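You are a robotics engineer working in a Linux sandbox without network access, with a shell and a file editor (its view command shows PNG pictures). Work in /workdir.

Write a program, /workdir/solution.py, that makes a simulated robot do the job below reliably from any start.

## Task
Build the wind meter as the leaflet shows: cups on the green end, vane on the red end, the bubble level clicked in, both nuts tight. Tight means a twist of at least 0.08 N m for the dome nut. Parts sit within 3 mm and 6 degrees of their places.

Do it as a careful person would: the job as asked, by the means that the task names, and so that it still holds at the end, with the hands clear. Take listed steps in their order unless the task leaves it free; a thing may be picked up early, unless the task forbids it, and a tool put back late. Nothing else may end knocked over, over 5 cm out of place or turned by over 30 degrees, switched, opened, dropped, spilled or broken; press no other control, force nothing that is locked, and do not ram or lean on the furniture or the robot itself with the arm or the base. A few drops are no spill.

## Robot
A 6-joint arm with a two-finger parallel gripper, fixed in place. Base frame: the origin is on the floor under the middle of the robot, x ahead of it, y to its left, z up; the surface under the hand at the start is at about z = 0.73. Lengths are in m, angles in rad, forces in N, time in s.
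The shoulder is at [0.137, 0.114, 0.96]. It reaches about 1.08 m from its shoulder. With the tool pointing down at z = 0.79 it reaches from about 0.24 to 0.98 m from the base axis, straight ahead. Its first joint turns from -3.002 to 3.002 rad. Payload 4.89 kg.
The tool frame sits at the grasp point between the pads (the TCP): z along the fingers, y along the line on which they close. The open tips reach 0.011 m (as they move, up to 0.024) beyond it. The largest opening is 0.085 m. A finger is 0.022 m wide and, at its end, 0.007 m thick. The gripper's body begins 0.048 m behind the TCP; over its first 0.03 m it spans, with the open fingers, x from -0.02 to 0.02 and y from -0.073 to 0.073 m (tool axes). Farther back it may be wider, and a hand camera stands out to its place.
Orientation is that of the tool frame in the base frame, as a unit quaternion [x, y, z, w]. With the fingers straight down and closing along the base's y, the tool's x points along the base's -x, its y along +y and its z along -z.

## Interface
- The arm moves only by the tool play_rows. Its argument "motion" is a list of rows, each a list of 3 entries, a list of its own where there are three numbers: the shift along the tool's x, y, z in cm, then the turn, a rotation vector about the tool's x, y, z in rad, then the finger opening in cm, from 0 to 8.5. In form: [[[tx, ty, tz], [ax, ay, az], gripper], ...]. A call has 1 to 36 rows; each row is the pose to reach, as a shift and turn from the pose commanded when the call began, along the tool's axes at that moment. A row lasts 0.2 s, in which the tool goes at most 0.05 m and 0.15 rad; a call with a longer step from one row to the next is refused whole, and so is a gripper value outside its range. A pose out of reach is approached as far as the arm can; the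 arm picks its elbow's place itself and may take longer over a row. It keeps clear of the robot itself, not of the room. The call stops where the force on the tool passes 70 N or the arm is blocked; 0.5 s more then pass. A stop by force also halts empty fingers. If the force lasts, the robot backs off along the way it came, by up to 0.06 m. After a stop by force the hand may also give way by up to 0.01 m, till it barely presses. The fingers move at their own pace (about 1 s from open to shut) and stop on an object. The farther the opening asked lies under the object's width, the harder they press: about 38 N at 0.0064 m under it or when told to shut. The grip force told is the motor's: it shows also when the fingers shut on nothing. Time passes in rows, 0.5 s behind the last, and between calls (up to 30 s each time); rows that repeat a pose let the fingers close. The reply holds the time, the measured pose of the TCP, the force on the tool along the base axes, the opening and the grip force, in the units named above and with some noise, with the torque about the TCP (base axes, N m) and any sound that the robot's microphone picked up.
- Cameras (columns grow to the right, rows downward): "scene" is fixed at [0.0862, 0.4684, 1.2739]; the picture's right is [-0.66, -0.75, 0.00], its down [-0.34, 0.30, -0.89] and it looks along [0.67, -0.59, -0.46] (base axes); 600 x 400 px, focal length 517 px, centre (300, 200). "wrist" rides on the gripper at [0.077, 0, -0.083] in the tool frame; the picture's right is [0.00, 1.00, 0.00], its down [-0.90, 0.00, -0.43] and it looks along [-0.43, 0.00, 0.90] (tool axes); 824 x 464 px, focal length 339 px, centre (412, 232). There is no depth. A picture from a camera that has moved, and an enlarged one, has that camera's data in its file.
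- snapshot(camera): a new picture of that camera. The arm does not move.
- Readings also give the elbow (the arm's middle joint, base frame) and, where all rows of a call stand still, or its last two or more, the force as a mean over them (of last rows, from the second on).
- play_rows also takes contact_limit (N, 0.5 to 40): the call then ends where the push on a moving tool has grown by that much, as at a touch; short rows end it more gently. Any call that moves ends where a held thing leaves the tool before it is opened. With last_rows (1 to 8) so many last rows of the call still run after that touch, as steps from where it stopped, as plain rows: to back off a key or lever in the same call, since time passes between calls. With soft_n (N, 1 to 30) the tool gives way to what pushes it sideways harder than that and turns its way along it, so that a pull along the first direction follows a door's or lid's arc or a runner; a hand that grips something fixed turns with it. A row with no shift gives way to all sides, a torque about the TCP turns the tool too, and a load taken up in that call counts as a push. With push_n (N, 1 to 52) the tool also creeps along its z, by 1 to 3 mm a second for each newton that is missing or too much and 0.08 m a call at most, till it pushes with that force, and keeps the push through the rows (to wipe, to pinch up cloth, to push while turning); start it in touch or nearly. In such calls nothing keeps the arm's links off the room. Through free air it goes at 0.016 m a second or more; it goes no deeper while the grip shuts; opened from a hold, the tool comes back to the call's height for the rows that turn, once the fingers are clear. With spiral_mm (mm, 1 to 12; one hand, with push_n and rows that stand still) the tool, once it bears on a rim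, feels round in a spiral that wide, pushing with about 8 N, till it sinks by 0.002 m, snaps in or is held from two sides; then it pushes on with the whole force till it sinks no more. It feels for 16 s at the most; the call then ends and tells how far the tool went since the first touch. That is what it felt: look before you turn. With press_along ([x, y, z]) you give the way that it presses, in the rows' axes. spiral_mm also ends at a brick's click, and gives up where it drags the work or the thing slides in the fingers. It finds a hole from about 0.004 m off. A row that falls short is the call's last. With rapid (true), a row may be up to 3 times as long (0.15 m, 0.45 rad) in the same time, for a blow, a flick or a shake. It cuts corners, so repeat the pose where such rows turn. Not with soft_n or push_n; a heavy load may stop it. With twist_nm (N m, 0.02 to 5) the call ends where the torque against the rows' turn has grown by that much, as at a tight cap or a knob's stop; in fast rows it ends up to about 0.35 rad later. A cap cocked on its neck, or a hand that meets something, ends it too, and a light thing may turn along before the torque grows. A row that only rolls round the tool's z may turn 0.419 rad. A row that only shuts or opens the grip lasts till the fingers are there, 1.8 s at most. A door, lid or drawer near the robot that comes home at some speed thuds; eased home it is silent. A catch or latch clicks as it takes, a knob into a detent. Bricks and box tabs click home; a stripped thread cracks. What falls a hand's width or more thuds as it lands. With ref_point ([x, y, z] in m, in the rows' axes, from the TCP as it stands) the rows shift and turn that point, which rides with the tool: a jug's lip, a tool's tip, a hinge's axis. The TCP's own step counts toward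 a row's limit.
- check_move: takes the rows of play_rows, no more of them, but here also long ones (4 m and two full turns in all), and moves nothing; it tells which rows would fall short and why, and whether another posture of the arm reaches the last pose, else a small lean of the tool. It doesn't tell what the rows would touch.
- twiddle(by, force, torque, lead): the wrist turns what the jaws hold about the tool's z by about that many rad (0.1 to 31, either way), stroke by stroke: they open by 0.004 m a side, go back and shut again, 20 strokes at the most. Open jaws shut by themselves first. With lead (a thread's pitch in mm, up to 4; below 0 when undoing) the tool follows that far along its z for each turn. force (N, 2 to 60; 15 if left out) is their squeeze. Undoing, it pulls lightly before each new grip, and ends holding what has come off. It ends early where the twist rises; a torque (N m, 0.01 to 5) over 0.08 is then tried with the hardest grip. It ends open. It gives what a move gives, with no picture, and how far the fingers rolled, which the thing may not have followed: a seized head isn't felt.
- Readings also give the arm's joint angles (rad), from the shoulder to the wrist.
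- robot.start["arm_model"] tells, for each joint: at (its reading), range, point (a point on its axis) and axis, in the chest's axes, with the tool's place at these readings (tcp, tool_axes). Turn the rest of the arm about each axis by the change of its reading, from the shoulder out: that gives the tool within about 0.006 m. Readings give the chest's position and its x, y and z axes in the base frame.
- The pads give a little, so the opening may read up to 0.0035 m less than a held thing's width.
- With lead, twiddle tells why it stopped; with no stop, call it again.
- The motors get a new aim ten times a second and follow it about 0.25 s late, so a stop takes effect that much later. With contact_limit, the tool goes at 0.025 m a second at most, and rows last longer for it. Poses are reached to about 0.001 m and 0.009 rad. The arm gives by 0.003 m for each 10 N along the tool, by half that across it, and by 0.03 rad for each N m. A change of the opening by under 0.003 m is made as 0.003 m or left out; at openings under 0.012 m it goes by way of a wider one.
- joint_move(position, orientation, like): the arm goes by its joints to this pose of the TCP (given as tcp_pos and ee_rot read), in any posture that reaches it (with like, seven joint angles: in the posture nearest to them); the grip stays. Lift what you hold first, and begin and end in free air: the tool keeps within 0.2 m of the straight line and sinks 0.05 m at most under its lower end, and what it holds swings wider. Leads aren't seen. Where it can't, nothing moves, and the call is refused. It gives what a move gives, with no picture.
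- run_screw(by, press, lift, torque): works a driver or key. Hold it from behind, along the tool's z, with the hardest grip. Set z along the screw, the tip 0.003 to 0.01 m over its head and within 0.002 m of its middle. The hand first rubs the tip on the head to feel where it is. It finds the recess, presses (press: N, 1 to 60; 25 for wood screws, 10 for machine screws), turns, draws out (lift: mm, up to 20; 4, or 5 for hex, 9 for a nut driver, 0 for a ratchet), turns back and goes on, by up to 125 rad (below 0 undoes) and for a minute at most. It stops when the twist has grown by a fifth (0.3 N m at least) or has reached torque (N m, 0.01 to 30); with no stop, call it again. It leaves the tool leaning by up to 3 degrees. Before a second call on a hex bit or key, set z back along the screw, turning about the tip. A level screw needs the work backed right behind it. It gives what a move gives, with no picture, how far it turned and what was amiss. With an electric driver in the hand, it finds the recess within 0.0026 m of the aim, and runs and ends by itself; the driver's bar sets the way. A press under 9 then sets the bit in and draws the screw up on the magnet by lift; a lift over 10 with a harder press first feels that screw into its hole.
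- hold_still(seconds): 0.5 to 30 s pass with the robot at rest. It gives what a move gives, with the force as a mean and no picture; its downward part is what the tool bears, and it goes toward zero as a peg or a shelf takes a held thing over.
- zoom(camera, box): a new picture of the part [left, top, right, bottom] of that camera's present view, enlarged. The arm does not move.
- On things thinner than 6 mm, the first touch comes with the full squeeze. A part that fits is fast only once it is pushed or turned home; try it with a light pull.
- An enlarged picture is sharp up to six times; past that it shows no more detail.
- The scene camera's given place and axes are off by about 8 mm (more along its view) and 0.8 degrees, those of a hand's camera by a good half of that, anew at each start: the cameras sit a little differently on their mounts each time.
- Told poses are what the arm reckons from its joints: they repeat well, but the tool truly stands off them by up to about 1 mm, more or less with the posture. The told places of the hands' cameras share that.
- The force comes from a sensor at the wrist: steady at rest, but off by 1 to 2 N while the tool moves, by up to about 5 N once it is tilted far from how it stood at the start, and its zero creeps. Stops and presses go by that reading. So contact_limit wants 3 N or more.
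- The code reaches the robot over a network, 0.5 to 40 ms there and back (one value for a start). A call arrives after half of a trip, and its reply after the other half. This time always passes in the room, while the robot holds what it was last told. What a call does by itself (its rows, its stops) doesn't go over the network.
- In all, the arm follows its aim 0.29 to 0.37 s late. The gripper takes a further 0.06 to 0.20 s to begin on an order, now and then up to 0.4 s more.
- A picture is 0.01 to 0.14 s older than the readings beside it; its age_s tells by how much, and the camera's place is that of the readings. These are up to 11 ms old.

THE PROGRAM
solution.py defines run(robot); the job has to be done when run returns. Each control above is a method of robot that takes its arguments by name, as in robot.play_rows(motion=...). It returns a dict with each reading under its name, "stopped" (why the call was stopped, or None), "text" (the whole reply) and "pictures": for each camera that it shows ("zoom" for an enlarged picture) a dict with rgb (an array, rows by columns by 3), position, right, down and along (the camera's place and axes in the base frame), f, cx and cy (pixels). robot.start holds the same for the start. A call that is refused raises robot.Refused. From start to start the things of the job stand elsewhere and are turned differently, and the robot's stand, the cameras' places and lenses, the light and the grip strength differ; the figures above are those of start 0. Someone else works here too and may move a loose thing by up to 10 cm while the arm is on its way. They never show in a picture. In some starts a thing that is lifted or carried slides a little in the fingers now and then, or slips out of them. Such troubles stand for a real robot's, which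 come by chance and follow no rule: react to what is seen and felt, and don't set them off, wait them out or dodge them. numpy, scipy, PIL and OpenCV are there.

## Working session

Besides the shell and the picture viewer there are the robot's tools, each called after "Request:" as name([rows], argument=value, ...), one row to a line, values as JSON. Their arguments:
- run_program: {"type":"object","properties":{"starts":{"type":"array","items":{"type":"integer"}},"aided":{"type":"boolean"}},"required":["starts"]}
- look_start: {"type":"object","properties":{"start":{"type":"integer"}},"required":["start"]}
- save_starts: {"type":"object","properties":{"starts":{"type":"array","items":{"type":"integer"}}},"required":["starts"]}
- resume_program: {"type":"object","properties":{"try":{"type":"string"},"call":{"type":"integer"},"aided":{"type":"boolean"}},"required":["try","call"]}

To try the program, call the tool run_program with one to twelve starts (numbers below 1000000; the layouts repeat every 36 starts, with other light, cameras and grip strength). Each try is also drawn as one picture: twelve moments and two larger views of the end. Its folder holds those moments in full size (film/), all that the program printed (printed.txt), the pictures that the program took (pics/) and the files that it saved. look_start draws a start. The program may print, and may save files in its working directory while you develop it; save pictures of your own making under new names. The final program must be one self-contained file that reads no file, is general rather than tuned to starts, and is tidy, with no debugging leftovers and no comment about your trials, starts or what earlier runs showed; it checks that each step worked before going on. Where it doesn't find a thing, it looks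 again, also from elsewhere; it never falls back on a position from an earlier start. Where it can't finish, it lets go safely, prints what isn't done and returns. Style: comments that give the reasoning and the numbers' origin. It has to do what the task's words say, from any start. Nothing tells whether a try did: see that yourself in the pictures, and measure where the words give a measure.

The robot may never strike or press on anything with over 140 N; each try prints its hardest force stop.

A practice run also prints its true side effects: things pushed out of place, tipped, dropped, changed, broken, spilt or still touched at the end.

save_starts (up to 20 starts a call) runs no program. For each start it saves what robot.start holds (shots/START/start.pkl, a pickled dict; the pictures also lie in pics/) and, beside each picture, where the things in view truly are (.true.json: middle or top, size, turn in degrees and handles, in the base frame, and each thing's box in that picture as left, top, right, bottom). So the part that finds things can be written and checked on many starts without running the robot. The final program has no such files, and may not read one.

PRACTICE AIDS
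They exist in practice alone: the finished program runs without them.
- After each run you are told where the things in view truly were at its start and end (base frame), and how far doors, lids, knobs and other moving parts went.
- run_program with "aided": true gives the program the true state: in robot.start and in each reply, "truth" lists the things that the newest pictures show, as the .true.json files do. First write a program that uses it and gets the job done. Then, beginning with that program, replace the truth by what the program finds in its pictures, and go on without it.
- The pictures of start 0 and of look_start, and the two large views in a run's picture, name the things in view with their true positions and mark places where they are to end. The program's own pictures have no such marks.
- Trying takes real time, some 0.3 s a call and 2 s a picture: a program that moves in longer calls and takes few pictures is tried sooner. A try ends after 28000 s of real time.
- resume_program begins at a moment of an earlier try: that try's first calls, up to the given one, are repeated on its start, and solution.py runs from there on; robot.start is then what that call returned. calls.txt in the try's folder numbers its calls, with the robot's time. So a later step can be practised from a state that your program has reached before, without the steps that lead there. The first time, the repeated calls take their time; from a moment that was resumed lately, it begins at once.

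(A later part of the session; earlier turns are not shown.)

```bash
cd /workdir/dev && cat p5_find.py
```

```text
# ----------------------------------------------------------------------------------------
# Finding things: colours propose places, edges confirm them
# ----------------------------------------------------------------------------------------

# Pictures are scaled until the mat reads MAT_COLOUR, which takes out light and colour cast.
# A colour is then the logarithm of red/green, blue/green and green, each with its spread.
MAT_COLOUR = np.array([100, 145, 115])
COLOURS = {
    "white": ((-0.07, -0.11, 5.35), (0.12, 0.12, 0.28)),
    "cream": ((-0.05, -0.17, 5.3), (0.12, 0.09, 0.35)),
    "pale": ((-0.06, -0.13, 5.0), (0.14, 0.14, 0.7)),
    "neutral": ((-0.06, -0.1, 4.8), (0.16, 0.16, 2.0)),
    "grey": ((-0.10, -0.05, 5.03), (0.1, 0.1, 0.22)),
    "slate": ((-0.09, -0.04, 4.4), (0.12, 0.12, 0.4)),
    "black": ((-0.07, -0.05, 3.9), (0.25, 0.25, 0.55)),
    "green": ((-0.62, -0.47, 4.97), (0.45, 0.19, 0.5)),
    "red": ((0.65, -0.12, 4.5), (0.45, 0.2, 0.6)),
    "gold": ((0.12, -1.0, 4.6), (0.22, 0.4, 0.6)),
    "lime": ((-0.14, -0.75, 5.38), (0.15, 0.4, 0.3)),
}


def patch(x_from, x_to, y_half, y_middle=0):
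    x, y = np.meshgrid(np.arange(x_from, x_to + 0.1), np.arange(-y_half, y_half + 0.1) + y_middle)
    return np.c_[x.ravel(), y.ravel()]


def ring(inner, outer, x=0, y=0):
    points = patch(-outer, outer, outer)
    return points[(length(points) >= inner) & (length(points) <= outer)] + (x, y)


def border(x_from, x_to, y_half):
    """A band 3 to 9 mm outside a rectangle."""
    points = patch(x_from - 9, x_to + 9, y_half + 9)
    return points[(points[:, 0] < x_from - 3) | (points[:, 0] > x_to + 3) | (np.abs(points[:, 1]) > y_half + 3)]


def disc_marks(colour, height, radius, inner=4):
    return [(1, colour, height, ring(inner, radius - 1)), (-0.6, colour, height, ring(radius + 3, radius + 8))]


def rack_marks(depth, half):
    return [(0.5, "cream", 23, patch(-11, 11, half - 2)), (0.5, "cream", 5, patch(20, depth - 2, half - 2)),
            (-1, "cream", 5, border(-21, depth, half))]


def cup_marks(bowl, height):
    """A cup from above, with its bowl covering the given spots."""
    inside = np.r_[bowl, patch(-59, -18, 2)]
    around = patch(-70, 30, 32)
    gap = cKDTree(inside).query(around)[0]
    return [(0.5, "black", height, bowl), (0.5, "black", height, patch(-59, -22, 2)),
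            (-0.8, "black", height, around[(gap > 5) & (gap < 10)])]


DISC = ring(0, 18)
# How each thing looks from above: (weight, colour, height over the mat, spots), in mm.
MARKS = {
    CROSS_ARM: [(0.5, "white", 50, patch(-92, 92, 11)), (-0.4, "white", 50, np.r_[patch(-92, 92, 3, 22), patch(-92, 92, 3, -22)]),
                (0.3, "slate", 13, ring(30, 47)), (0.1, "green", 50, ring(5, 17, -115)),
                (0.1, "red", 50, ring(5, 17, 115)), (0.1, "red", 50, patch(48, 75, 1))],
    CUP_RACK: rack_marks(70, 78),
    VANE_RACK: rack_marks(78, 55),
    LEAFLET: [(1, "white", -5, patch(1, 9, 205)), (-1, "white", -5, patch(-12, -4, 205)),
              (-0.3, "white", -5, np.r_[patch(0, 8, 8, 226), patch(0, 8, 8, -226)])],
    LEVEL: disc_marks("lime", 12, 10),
    SPEED_SENSOR: disc_marks("green", 8, 13),
    DIRECTION_SENSOR: disc_marks("red", 8, 13),
    TALL_HOUSING: [(1, "white", 50, ring(5, 13)), (-0.4, "white", 50, ring(22, 26)), (-0.3, "white", 47, ring(0, 2))],
    SHORT_HOUSING: [(1, "white", 28, ring(5, 13)), (-0.4, "white", 28, ring(22, 26)), (-0.3, "white", 25, ring(0, 2))],
    BEARING: [(0.5, "neutral", 17, ring(0, 9)), (0.5, "pale", 4, ring(8, 13)), (-0.8, "neutral", 4, ring(19, 24))],
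    CUP_HUB: disc_marks("black", 16, 21),
    VANE_HUB: disc_marks("grey", 16, 21),
    NUT: disc_marks("gold", 9, 12, inner=0),
    CUP: cup_marks(DISC, 13),
    POINTER: [(0.5, "red", 28, patch(-3, 24, 2)), (0.5, "gold", 28, patch(28, 50, 4))],
    TAIL: [(0.5, "red", 28, patch(-3, 36, 2)), (0.5, "red", 34, patch(40, 96, 1)),
           (-0.5, "red", 28, np.r_[patch(-3, 30, 2, 11), patch(-3, 30, 2, -11), patch(-16, -10, 6)])],
}
CUP_MARKS = [MARKS[CUP], cup_marks(DISC[DISC[:, 1] < 2], 22), cup_marks(DISC[DISC[:, 1] > -2], 16)]


def greenish(rgb):
    red, green, blue = np.moveaxis(cv2.GaussianBlur(rgb, (0, 0), 1) + 4.0, -1, 0)
    return (green > 1.08 * red) & (green > 1.04 * blue) & (green > 45)


def find_mat(views):
    """The mat's place, with x pointing away from the robot, or None."""
    points = []
    for view in views:
        mask = cv2.morphologyEx(greenish(view.rgb).astype(np.uint8), cv2.MORPH_OPEN, np.ones((5, 5)))
        _, labels, sizes, _ = cv2.connectedComponentsWithStats(mask)
        if len(sizes) > 1 and sizes[1:, 4].max() > 3000:
            largest = labels == 1 + sizes[1:, 4].argmax()
            points.append(view.on_plane(np.argwhere(largest)[::7, ::-1], MAT_TOP)[:, :2])
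    if not points:
        return None
    middle, sides, angle = cv2.minAreaRect(np.concatenate(points).astype(np.float32))
    forward = level_way(angle * DEG + (np.pi / 2 if sides[0] > sides[1] else 0))
    return shift([*middle, MAT_TOP]) @ turn(heading(forward * np.sign(forward[:2] @ middle)) * Z)


class Plan:
    """Views laid onto level planes round a place, as maps of where each colour lies."""

    CELL = 2 * MM

    def __init__(self, views, place, half, mat_colour, covering=()):
        self.views, self.place, self.maps = views, place, {}
        x, y = np.meshgrid(*(np.arange(-h, h, self.CELL) for h in half))
        self.cells = np.stack([x, y, 0 * x], -1)
        self.features, self.free = [], []
        for view in views:
            logs = np.log(view.rgb * (MAT_COLOUR / mat_colour) + 10).astype(np.float32)
            self.features.append(np.stack([logs[..., 0] - logs[..., 1], logs[..., 2] - logs[..., 1],
                                           np.maximum(logs[..., 1], COLOURS["black"][0][2])], -1))
            pixels = np.stack(np.meshgrid(*(np.linspace(5, n - 6, n // 8) for n in view.size)), -1)
            free = cv2.erode(view.shows(view.on_plane(pixels, MAT_TOP)).astype(np.float32), np.ones((3, 3)))
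            covered = np.zeros(view.size[::-1], np.uint8)
            for thing in covering:
                for pixel in np.clip(view.project(thing.points), -99, 9999).astype(int):
                    cv2.circle(covered, pixel, 3, 1, -1)
            self.free.append(cv2.resize(free, view.size) * (1 - covered))

    def map(self, colour, height):
        if (colour, height) not in self.maps:
            points = apply(self.place, self.cells + height * MM * Z)
            middle, width = np.array(COLOURS[colour], np.float32)
            total, weights = np.zeros(points.shape[:2]), 1e-3
            for view, features, free in zip(self.views, self.features, self.free):
                pixels = view.project(points).astype(np.float32)
                likeness = 1 / (1 + length((features - middle) / width) ** 4)
                # Views from straight above count most: they hide least and smear least.
                weight = cv2.remap(free, pixels, None, cv2.INTER_LINEAR) * unit(view.eye - points)[..., 2] ** 6
                total += weight * cv2.remap(cv2.blur(likeness, (3, 3)), pixels, None, cv2.INTER_LINEAR)
                weights += weight
            self.maps[colour, height] = (total / weights).astype(np.float32)
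        return self.maps[colour, height]

    def search(self, marks, count, yaws=(0.0,), apart=20 * MM, before=None):
        """The places where the marks fit best, each with a score of up to about 1.

        Colours that an earlier plan shows as well count for little.
        """
        heat = np.zeros((len(yaws),) + self.cells.shape[:2], np.float32)
        for layer, yaw in zip(heat, yaws):
            for weight, colour, height, spots in marks:
                cells = np.round(spots @ turn(yaw * Z)[:2, :2].T * MM / self.CELL).astype(int)
                half = np.abs(cells).max(0)
                kernel = np.zeros(2 * half[::-1] + 1, np.float32)
                np.add.at(kernel, tuple((cells + half).T[::-1]), weight / len(cells))
                likeness = self.map(colour, height) - (0.75 * before.map(colour, height) if before else 0)
                layer += cv2.filter2D(likeness, -1, kernel, borderType=cv2.BORDER_CONSTANT)
        best, found = heat.max(0), []
        for _ in range(count):
            cell = np.unravel_index(best.argmax(), best.shape)
            yaw = yaws[heat[:, cell[0], cell[1]].argmax()]
            found.append((best[cell], self.place @ shift(self.cells[cell]) @ turn(yaw * Z)))
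            best[length(self.cells - self.cells[cell]) < apart] = -1
        return found


def locate(views, shape, place, reach, turns=0.0, rise=0.1):
    """Find an upright thing within reach and turns of a place, and within rise mm of its height."""
    grain = max(min(reach / 5, (shape.high - shape.low)[:2].max() / 16), 0.5 * MM)
    places = spread(place, (shift, X, reach, grain), (shift, Y, reach, grain),
                    (turn, Z, turns, min(2 * grain / shape.size, 6 * DEG)))
    place = places[rate_places(views, shape, places, grain).argmax()]
    return fit(views, shape, place, slack([3, 3, rise], [0.01, 0.01, 3 if turns else 0.01]), max(1.2 * MM, grain))


def locate_tip(view, shape, place):
    """Find a shaft's tip within 9 mm. The bores and rings round it look much alike, so several places get a try."""
    fits = []
    for reach, grain in np.array([(9, 0.5), (5, 0.25)]) * MM:
        places = spread(place, (shift, X, reach, grain), (shift, Y, reach, grain))
        rates = rate_places([view], shape, places, grain)
        for _ in range(5):
            likeliest = places[rates.argmax()]
            fits.append(fit([view], shape, likeliest, slack([1, 1, 0.1], 0.01), 1.5 * grain))
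            rates[length((places - likeliest)[:, :3, 3]) < 2.5 * grain] = -1
        place = best_of(fits)[0]
    return place


SURE = 0.45     # false finds hardly ever score more


class Thing:
    def __init__(self, shape, place, score=1.0):
        self.shape, self.place = shape, place
        self.score = score      # how sure it is that the thing is there

    @property
    def points(self):
        return apply(self.place, self.shape.skin)

    @property
    def middle(self):
        return apply(self.place, self.shape.middle)

    def overlaps(self, other):
        """Whether a good part of it lies over or under another thing that is not its rack."""
        if self.shape in PEGGED and other.shape in (CUP_RACK, VANE_RACK):
            return False
        points = other.points
        gaps = cKDTree(points[points[:, 2] < MAT_TOP + 0.1, :2]).query(self.points[:, :2])[0]
        return np.mean(gaps < 3 * MM) > 0.6


def settled(shape, place):
    """A turned part, moved to rest on z = 0 with the middle of its bulk over the origin."""
    return shift([*-apply(place, BULK.get(shape, shape.middle))[:2], -apply(place, shape.skin)[:, 2].min()]) @ place


def lying(shape, roll, propped=0.0):
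    """A part with a peg as it lies on both its ends. The peg's end may be propped on something higher."""
    place = turn(roll * X)
    for _ in range(3):
        heights = apply(place, shape.skin)[:, 2]
        peg_end, far_end = heights[shape.skin[:, 0] < 5 * MM].min(), heights[shape.skin[:, 0] > 30 * MM].min()
        place = turn((far_end + propped - peg_end) / BULK[shape][0] * Y) @ place
    return settled(shape, place)


def attitudes_of(shape, props=(0, -12, 11, 22)):
    """The ways in which a part may come to rest. Racks and the foot prop it by up to 22 mm."""
    if shape in PEGGED:
        return [lying(shape, roll * DEG, propped * MM) for propped in props for roll in range(10, 360, 20)]
    return [settled(shape, turn(tilt * DEG * Y)) for tilt in (0, 90, 180, 30, 150)]


ALL_ROUND = np.arange(0, 360, 5) * DEG
STEM_HEIGHT = 26.5 * MM     # of a part that stands in its rack
ORIGIN_HEIGHT = {BEARING: 11 * MM, TAIL: STEM_HEIGHT, POINTER: STEM_HEIGHT, LEAFLET: TABLE_TOP - MAT_TOP}
CUP_ATTITUDES = attitudes_of(CUP, [0]) + [shift(STEM_HEIGHT * Z - BOWL)]


def best_of(rated):
    return max(rated, key=lambda entry: entry[1])


def likely_places(view, shape, attitudes, spot, reach, turns):
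    """For each attitude the likeliest place within reach and turns of a level spot, the best first."""
    grain, sectors = min(reach / 4, shape.size / 14), int(turns / (25 * DEG)) + 1
    near = spread(SAME, (shift, X, reach, grain), (shift, Y, reach, grain), (turn, Z, turns / sectors, 1.7 * grain / shape.size))

    def best_at(yaw, attitude):
        places = spot @ turn(yaw * Z) @ near @ attitude
        rates = rate_places([view], shape, places, grain)
        return places[rates.argmax()], rates.max()

    yaws = np.linspace(-turns, turns, 2 * sectors + 1)[1::2]
    rated = [best_of(best_at(yaw, attitude) for yaw in yaws) for attitude in attitudes]
    return [place for place, _ in sorted(rated, key=lambda entry: -entry[1])]


def locate_anyhow(views, shape, spot, turns):
    """Find a part that may lie in any way near a spot. The first view looks down on it."""
    turning = [12, 8, 4] if shape in PEGGED else [8, 8, 6 if shape in HUBS else 0.01]
    likely = likely_places(views[0], shape, attitudes_of(shape), spot, 14 * MM, turns)[:6]
    place, met = best_of(search(views, shape, place, slack(5, turning)) for place in likely)
    if shape is BEARING and place[2, 2] < 0:    # both its faces are alike
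        place = place @ shift(6 * MM * Z) @ turn(np.pi * X)
    if shape not in PEGGED and place[2, 2] > np.cos(5 * DEG):
        place = shift(place[:3, 3]) @ turn(heading(place[:3, 0]) * Z)
    return place, met


def proposals(plan, shape, count, known):
    """Things of one shape that the plan may show where nothing known stands, each with a score."""
    is_round = shape.size < 0.08 and shape is not POINTER
    if shape is CUP:
        found = sorted((f for marks in CUP_MARKS for f in plan.search(marks, count + 3, ALL_ROUND)), key=lambda f: -f[0])
        found = [f for k, f in enumerate(found) if all(length(f[1][:3, 3] - g[1][:3, 3]) > 15 * MM for g in found[:k])]
    elif shape is LEAFLET:
        found = plan.search(MARKS[shape], 1, np.arange(-8, 8.1) * DEG)
    else:
        found = plan.search(MARKS[shape], count + (10 if is_round else 2), (0.0,) if is_round else ALL_ROUND)
    turns = {CUP_HUB: 60 * DEG, VANE_HUB: np.pi}.get(shape, 0.0 if is_round else 4 * DEG)
    result = []
    for score, place in found:
        thing = Thing(shape, place @ (CUP_ATTITUDES[4] if shape is CUP else shift(ORIGIN_HEIGHT.get(shape, 0) * Z)))
        if score < max(0.15, 0.4 * found[0][0]) or any(thing.overlaps(other) for other in known):
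            continue
        # The two views that look most nearly down on it each have their own say.
        views = sorted((v for v in plan.views if v.shows(thing.middle)), key=lambda v: unit(thing.middle - v.eye)[2])[:2]
        if shape is LEAFLET:
            fits = [(thing.place, 1.0)]
        elif shape is CUP:
            fits = [best_of(fit([view], CUP, likely, slack(3, [12, 6, 6]), 3 * MM)
                            for likely in likely_places(view, CUP, CUP_ATTITUDES, place, 6 * MM, 8 * DEG)[:3])
                    for view in views[:1]]
        else:
            fits = [locate([view], shape, thing.place, 6 * MM, turns) for view in views]
        if fits:
            result.append(Thing(shape, fits[0][0], min(1, score + 0.2) * np.mean([met for _, met in fits])))
    return result


def take_stock(plan, shapes, known, refuted=()):
    """Find the listed things, as far as the plan shows them. The surest claims to a place win."""
    claims = [claim for shape in dict.fromkeys(shapes) for claim in proposals(plan, shape, shapes.count(shape), known)
              if not any(other.shape is shape and length(other.middle - claim.middle) < 8 * MM for other in refuted)]
    wanted, found = list(shapes), []
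    for thing in sorted(claims, key=lambda claim: -claim.score):
        if thing.score > 0.28 and thing.shape in wanted and not any(thing.overlaps(o) or o.overlaps(thing) for o in found):
            wanted.remove(thing.shape)
            found.append(thing)
    take_stock.claims = claims    #DEV
    return found


def calibrate(sightings, noise):
    """The camera's correction that makes the lines of sight to fixed points meet.

    sightings holds, for each point, pairs of a view and where that view alone sees the point.
    """
    def misses(values):
        correction = shift(values[:3]) @ turn(values[3:6])
        result = [values[:3] / (5 * MM, 5 * MM, 12 * MM), values[3:6] / 0.01]     # as far as a mount may be off
        for point, seen in zip(values[6:].reshape(-1, 3), sightings):
            result.append([(point[2] - seen[0][1][2]) / MM])
            result += [np.cross(unit(apply(inverse(view.camera), found)),
                                apply(inverse(view.told @ correction), point)) / noise for view, found in seen]
        return np.concatenate(result)

    guess = np.concatenate([np.zeros(6)] + [seen[0][1] for seen in sightings])
    values = least_squares(misses, guess, x_scale=MM).x
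    values = least_squares(misses, values, x_scale=MM, loss="soft_l1", f_scale=2).x
    return shift(values[:3]) @ turn(values[3:6]), noise * np.sqrt(np.mean(misses(values)[6:] ** 2))
```

```bash
cd /workdir/dev && cat p6_bench.py
```

```text
# ----------------------------------------------------------------------------------------
# The bench: what stands where, and moves and looks that keep clear of it
# ----------------------------------------------------------------------------------------

WIDE_BERTH = 12 * MM    # kept from all things on the way
LINK_RADIUS = 62 * MM   # of the wrist and the forearm
OPEN = 85 * MM


def is_sideways(hand):
    """A hand that points nearly level is reached with the wrist turned over."""
    return hand[2, 2] > -0.4


def hand_gap(hand, opening, points):
    """The least distance from the hand to the points, up to 30 mm."""
    low, high = hand_boxes(opening)
    points = apply(inverse(hand), points)
    points = points[((points > low.min(0) - 30 * MM) & (points < high.max(0) + 30 * MM)).all(1), None]
    return length(np.maximum(np.maximum(low - points, points - high), 0)).min(initial=30 * MM)


class Space:
    """The room that some things leave to the hand and to what it holds."""

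    def __init__(self, arm, things, held=None):
        self.arm = arm
        self.points = np.concatenate([thing.points for thing in things] + [[(0, 0, -1.0)]])
        self.tree = cKDTree(self.points)
        self.held = None if held is None else held.points[::3]

    def gap(self, hand, opening, flipped=False, floor=MAT_TOP):
        """The least distance to a thing or the floor, up to 30 mm; -1 for a pose out of reach."""
        joints = self.arm.solve(hand, flipped)
        if joints is None:
            return -1.0
        links = self.arm.forward(joints)[1]
        low, high = hand_boxes(opening)
        upward = hand[2, :3]
        gaps = [30 * MM, self.tree.query(links, distance_upper_bound=0.1)[0].min() - LINK_RADIUS,
                links[:, 2].min() - LINK_RADIUS - MAT_TOP,
                hand[2, 3] + np.minimum(low * upward, high * upward).sum(1).min() - floor]
        gaps.append(hand_gap(hand, opening, self.points))
        if self.held is not None:
            held = apply(hand, self.held)
            gaps += [self.tree.query(held, distance_upper_bound=30 * MM)[0].min(), held[:, 2].min() - floor]
        return min(gaps)

    def hides(self, hand, eye, point):
        """Whether something stands in the line of sight, short of the point's last 25 mm."""
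        line = along_lines([eye], [point + 25 * MM * unit(eye - point)], 4 * MM)[0]
        trees = [self.tree] + ([] if self.held is None else [cKDTree(apply(hand, self.held))])
        return any(tree.query(line, distance_upper_bound=0.01)[0].min() < 8 * MM for tree in trees)


class Bench:
    def __init__(self, robot):
        self.arm = Arm(robot)
        self.eye = Eye(self.arm)
        self.things = []
        self.held = None    # a thing whose place is in the tool frame
        self.mat = find_mat([View(robot.start["pictures"]["scene"])])
        self.mat_colour = None
        self.first_views = []   # of the bench as it was before anything could fall

    def all(self, shape):
        return [thing for thing in self.things if thing.shape is shape]

    def space(self, *spared, loaded=True):
        return Space(self.arm, [t for t in self.things if t not in spared], self.held if loaded else None)

    # Moving

    def lifted(self, place, height, flipped):
        """The pose at a height over a place, drawn in toward the robot as far as the reach asks."""
        inward = unit((self.arm.base - place[:3, 3]) * (1, 1, 0))
        for drawn in np.arange(0, 0.3, 0.01):
            above = shift(max(height - place[2, 3], 0) * Z + drawn * inward) @ place
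            if self.arm.solve(above, flipped) is not None:
                return above
        return place

    def route(self, goal, opening):
        """The lowest way to a pose that keeps its berth, or None. The joints turn evenly between its corners.

        The parts lie near the table's edge, so a held one is led inward before it is raised.
        """
        arm, space = self.arm, self.space()
        start, flipped = arm.aim, arm.flipped
        ends = [(place, max(space.gap(place, opening, flipped), 0)) for place in (start, goal)]
        leads = (0.6, 0.45, 0.3, 0.15, 0) if self.held and start[2, 3] < min(goal[2, 3], MAT_TOP + 0.08) else (0,)
        backs = (0, 0), (0.06, 0.06), (0.06, 0), (0, 0.06)     # how far the hand draws back along itself at either end
        for berth, back, height, lead in itertools.product((WIDE_BERTH, 4 * MM), backs,
                                                           (0, 0.84, 0.88, 0.92, 0.96, 1.0, 1.06), leads):
            first, last = start @ shift(-back[0] * Z), goal @ shift(-back[1] * Z)
            low = shift(lead * (last - first)[:3, 3] * (1, 1, 0)) @ first
            corners = [first, low, self.lifted(low, height, flipped), self.lifted(last, height, flipped), last, goal]
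            joints = [arm.joints] + [arm.solve(place, flipped) for place in corners]
            if any(angles is None for angles in joints):
                continue
            path = []
            for first, last in zip(joints, joints[1:]):
                # No part of the hand moves by more than 20 mm from one trial to the next.
                count = int(np.abs(last - first) @ (0.9, 0.9, 0.5, 0.3, 0.25, 0.1) / (20 * MM) + 0.8)
                path += [arm.forward(first + (last - first) * (k + 1) / count)[0] for k in range(count)]
            # Close to its ends the way may be as tight as they are.
            if all(space.gap(place, opening, flipped) >= min(
                    [berth] + [gap - 1.5 * MM + 0.1 * length(place[:3, 3] - end[:3, 3]) for end, gap in ends])
                   for place in path[:-1]):
                return thinned(start, path[:-1] + [goal])
        return None

    def aloft(self, goal):
        """A pose high above the near side of the mat, toward a goal."""
        spot = self.arm.base + 0.62 * level_way(heading(goal[:3, 3] - self.arm.base)) + 0.06 * Z
        return shift(spot) @ pointing_down(self.arm.bearing(spot))

    def go(self, goal, opening=None, flipped=None, detour=True):
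        arm = self.arm
        flipped = is_sideways(goal) if flipped is None else flipped
        if flipped != arm.flipped:
            self.flip(goal, flipped)
        opening = arm.opening if opening is None else opening
        path = self.route(goal, arm.width if self.held else opening)
        if path is None and detour and not flipped:
            # There may be no single way out of one nook and into another.
            self.go(self.aloft(goal), detour=False)
            path = self.route(goal, arm.width if self.held else opening)
        if path is None:
            raise Trouble("there is no free way for the arm")
        stopped = arm.move(*path, opening=opening, rest=2)
        if stopped:
            raise Trouble(f"the arm was stopped on its way: {stopped}")
        arm.settle(goal, 2 * MM)

    def flip(self, goal, flipped):
        """Turn the wrist over, aloft.

        Only the last joint but one moves, by 50 degrees, through the stretch where it is straight.
        """
        arm = self.arm
        joints = arm.solve(self.aloft(goal))
        joints[3:] = joints[3] - 45 * DEG, (25 if flipped else -25) * DEG, np.clip(arm.joints[5], -2, 2)
        self.go(arm.forward(joints)[0], flipped=arm.flipped)
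        joints[4] *= -1
        stopped = arm.swing(arm.forward(joints)[0], joints)
        if stopped or arm.flipped != flipped:
            raise Trouble(f"the wrist did not turn over: {stopped}")

    # Looking

    def viewpoint(self, spared, points, stands, unlike=(), flipped=False):
        """The first of the stands that is free and sees the points, from a side not yet seen."""
        space, sight, middle = self.space(), self.space(*spared), points.mean(0)
        for hand in stands:
            eye = apply(hand, self.eye.mount[:3, 3])
            if (all(unit(eye - middle) @ unit(view.eye - middle) < np.cos(22 * DEG) for view in unlike)
                    and self.eye.takes_in(hand, points) and space.gap(hand, self.arm.width, flipped) >= WIDE_BERTH
                    and not sight.hides(hand, eye, middle)):
                return hand
        return None

    def stands(self, point, near, slant, distance, across):
        """Poses for a look at a point; first those near a pose, at the slant and square to across."""
        if is_sideways(near):
            axis = unit(np.cross(Z, near[:3, 2]))
            hands = [turn(yaw * Z) @ turn(dip * axis) @ near
                     for yaw in np.arange(-60, 61, 20) * DEG for dip in np.arange(15, 61, 15) * DEG]
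        else:
            hands = [pointing_down(heading(np.cross(near[:3, 1], Z)) + yaw, lean)
                     for yaw in np.arange(-180, 180, 30) * DEG for lean in np.arange(-45, 46, 15) * DEG]
        found = []
        for hand in hands:
            turned = length(turn_vector(inverse(near) @ hand))
            for off_axis, back in itertools.product((0, 11 * DEG, 20 * DEG), (0, 0.03, 0.07, 0.13, 0.2)):
                stand = self.eye.stand(point, distance + back, hand, off_axis)
                sight = unit(apply(stand, self.eye.mount[:3, 3]) - point)
                found.append((length(stand[:3, 3] - near[:3, 3]) + 0.12 * turned + back
                              + 0.4 * abs(np.arccos(sight[2]) - slant) + abs(sight @ across), stand))
        return [hand for _, hand in sorted(found, key=lambda entry: entry[0])]

    def look_at(self, things, points, near, slant=0.0, unlike=(), across=np.zeros(3), distance=0.15):
        """An enlarged picture of points on the given things, with the wrist in the posture of near."""
        middle, flipped = (points.min(0) + points.max(0)) / 2, is_sideways(near)
        hand = self.viewpoint(things, points, self.stands(middle, near, slant, distance, across), unlike, flipped)
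        if hand is None:
            raise Trouble(f"there is no place to look at the {things[0].shape.name} from")
        self.go(hand, flipped=flipped)
        return self.look(points)

    def free_spots(self, part):
        """Spots on the mat with room for a part and the fingers, the roomiest of the near ones first."""
        spots = apply(self.mat, np.insert(patch(-5, 2, 14), 2, 0, 1) * 25 * MM)
        room = cKDTree(self.space(part).points[:, :2]).query(spots[:, :2])[0] - part.shape.size / 2
        merit = np.minimum(room, 0.04) - 0.05 * length(spots - self.arm.base)
        return [spots[k] for k in np.argsort(-merit)[:5] if room[k] > 5 * MM]

    def look(self, points):
        view = self.eye.look(points, 10 * MM)
        view.covers = self.all(CUP_RACK) + self.all(VANE_RACK)
        return view

    def overview(self, slant=0.0):
        """Six pictures that cover the mat and its verge, each from about 0.38 m."""
        views, size = [], self.eye.size
        yaw = heading(self.mat[:3, 0])
        for forward, sideways in ((-0.1, -0.28), (-0.1, 0), (-0.1, 0.28), (0.11, 0.28), (0.11, 0), (0.11, -0.28)):
            point = apply(self.mat, (forward, sideways, 0))
            stands = (self.eye.stand(point, 0.38, pointing_down(yaw, lean), 12 * DEG)
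                      for lean in slant + np.arange(0, 45, 4) * DEG)
            hand = next((hand for hand in stands if self.arm.solve(hand) is not None), None)
            if hand is not None:
                self.go(hand, None if self.held else OPEN, flipped=False)
                # The box leaves out the bottom third, which the fingers fill.
                views.append(self.eye.zoom(np.r_[size * (1 / 6, 0), size * (5 / 6, 2 / 3)]))
        return views

    def plan_of(self, views, covering=()):
        return Plan(views, self.mat, MAT_HALF + 0.11, self.mat_colour, covering)

    def first_survey(self):
        """Find the mat and the cross arm, and square the camera up roughly on the latter."""
        if self.mat is None:    # the scene camera did not show it, so the search starts ahead of the hand
            self.mat = shift(self.arm.place[:3, 3] * (1.4, 1.4, 0) + MAT_TOP * Z) @ turn(heading(self.arm.place[:3, 3]) * Z)
        for _ in range(3):
            views, guess = self.overview(), self.mat
            self.mat = find_mat(views)
            if self.mat is None:
                raise Trouble("the mat is not in sight")
            if length(self.mat[:3, 3] - guess[:3, 3]) < 0.05 and length(turn_vector(inverse(guess) @ self.mat)) < 0.15:
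                break
        self.mat_colour = np.median(np.concatenate([view.rgb[greenish(view.rgb)] for view in views]), 0)
        rough = self.plan_of(views).search(MARKS[CROSS_ARM], 1, ALL_ROUND)[0][1]
        sightings = [[], [], []]
        for view in views:
            if view.shows(apply(rough, CROSS_ARM.skin)).mean() > 0.35:
                place = locate([view], CROSS_ARM, rough, 20 * MM, 4 * DEG)[0]
                # The camera may sit up to 20 mm off along its view, so the distance is left open.
                place, met = best_of(search([view], CROSS_ARM, shift(farther * MM * unit(place[:3, 3] - view.eye)) @ place,
                                            slack([4, 4, 6], [0.6, 0.6, 1])) for farther in (-14, 0, 14))
                for seen, end in zip(sightings, (GREEN, SAME, RED)):
                    point = apply(place @ end, BEAM_TOP * Z)
                    if met > 0.5 and view.shows(point):
                        seen.append((view, view.on_plane(view.project(point), MAT_TOP + BEAM_TOP)))
        if any(sightings):
            self.correct(calibrate([seen for seen in sightings if seen], 0.5 * MM)[0], views)
        return views

    def correct(self, correction, views):
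        self.eye.correction = correction
        for view in views:
            view.camera = view.told @ correction

    def calibrate_on(self, bearing, views):
        """Find the camera's true place from looks at a bearing, whose seal shows sharply from all sides."""
        point, seen, hands = apply(bearing.place, 6 * MM * Z), [], []
        yaw = self.arm.bearing(point)
        for turned, lean, off_axis, aside, distance in (
                (0, 0, 10, 0, 0.24), (0, 25, 0, 0, 0.14), (0, -25, 25, 0, 0.14), (-80, 0, 10, 28, 0.15),
                (-150, -10, 22, 0, 0.14), (-80, 20, 5, -25, 0.16), (80, 20, 5, 25, 0.16), (80, 0, 10, -28, 0.15)):
            stands = (self.eye.stand(point, distance + back, pointing_down(yaw + (turned + veer) * DEG, lean * DEG),
                                     off_axis * DEG, aside * DEG)
                      for back in (0, 0.03, 0.07, 0.12) for veer in (0, 25, -25))
            hand = self.viewpoint([bearing], point[None], stands)
            if hand is None:
                continue
            self.go(hand)
            view = self.eye.look(point, 25 * MM)
            hands.append((view.hand, self.arm.offset))
            place = locate([view], BEARING, bearing.place, 14 * MM)[0]
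            place = locate([view], BEARING, place, 2.5 * MM)[0]
            place, met = fit([view], BEARING, place, slack(8, 0.01))
            if met > 0.45:
                # Only the line of sight counts, so the point is put back on the known height.
                seen.append((view, view.on_plane(view.project(apply(place, 6 * MM * Z)), point[2])))
        if len(seen) < 5:
            return False
        correction, residue = calibrate([seen], 0.15 * MM)
        print("   calibration", show(correction), round(residue * 1e3, 2))    #DEV
        if residue > 0.5 * MM:
            return False
        self.correct(correction, views)
        self.eye.centre_on_tool(hands)
        return True


def thinned(start, path):
    """Leave out as many of the poses as the length of a row allows."""
    kept = [start]
    for place, following in zip(path, path[1:]):
        step = inverse(kept[-1]) @ following
        bent = unit(place[:3, 3] - kept[-1][:3, 3]) @ unit(following[:3, 3] - place[:3, 3]) < 0.9
        if bent or length(step[:3, 3]) > ROW_SHIFT or length(turn_vector(step)) > ROW_TURN:
            kept.append(place)
    return kept[1:] + path[-1:]
```

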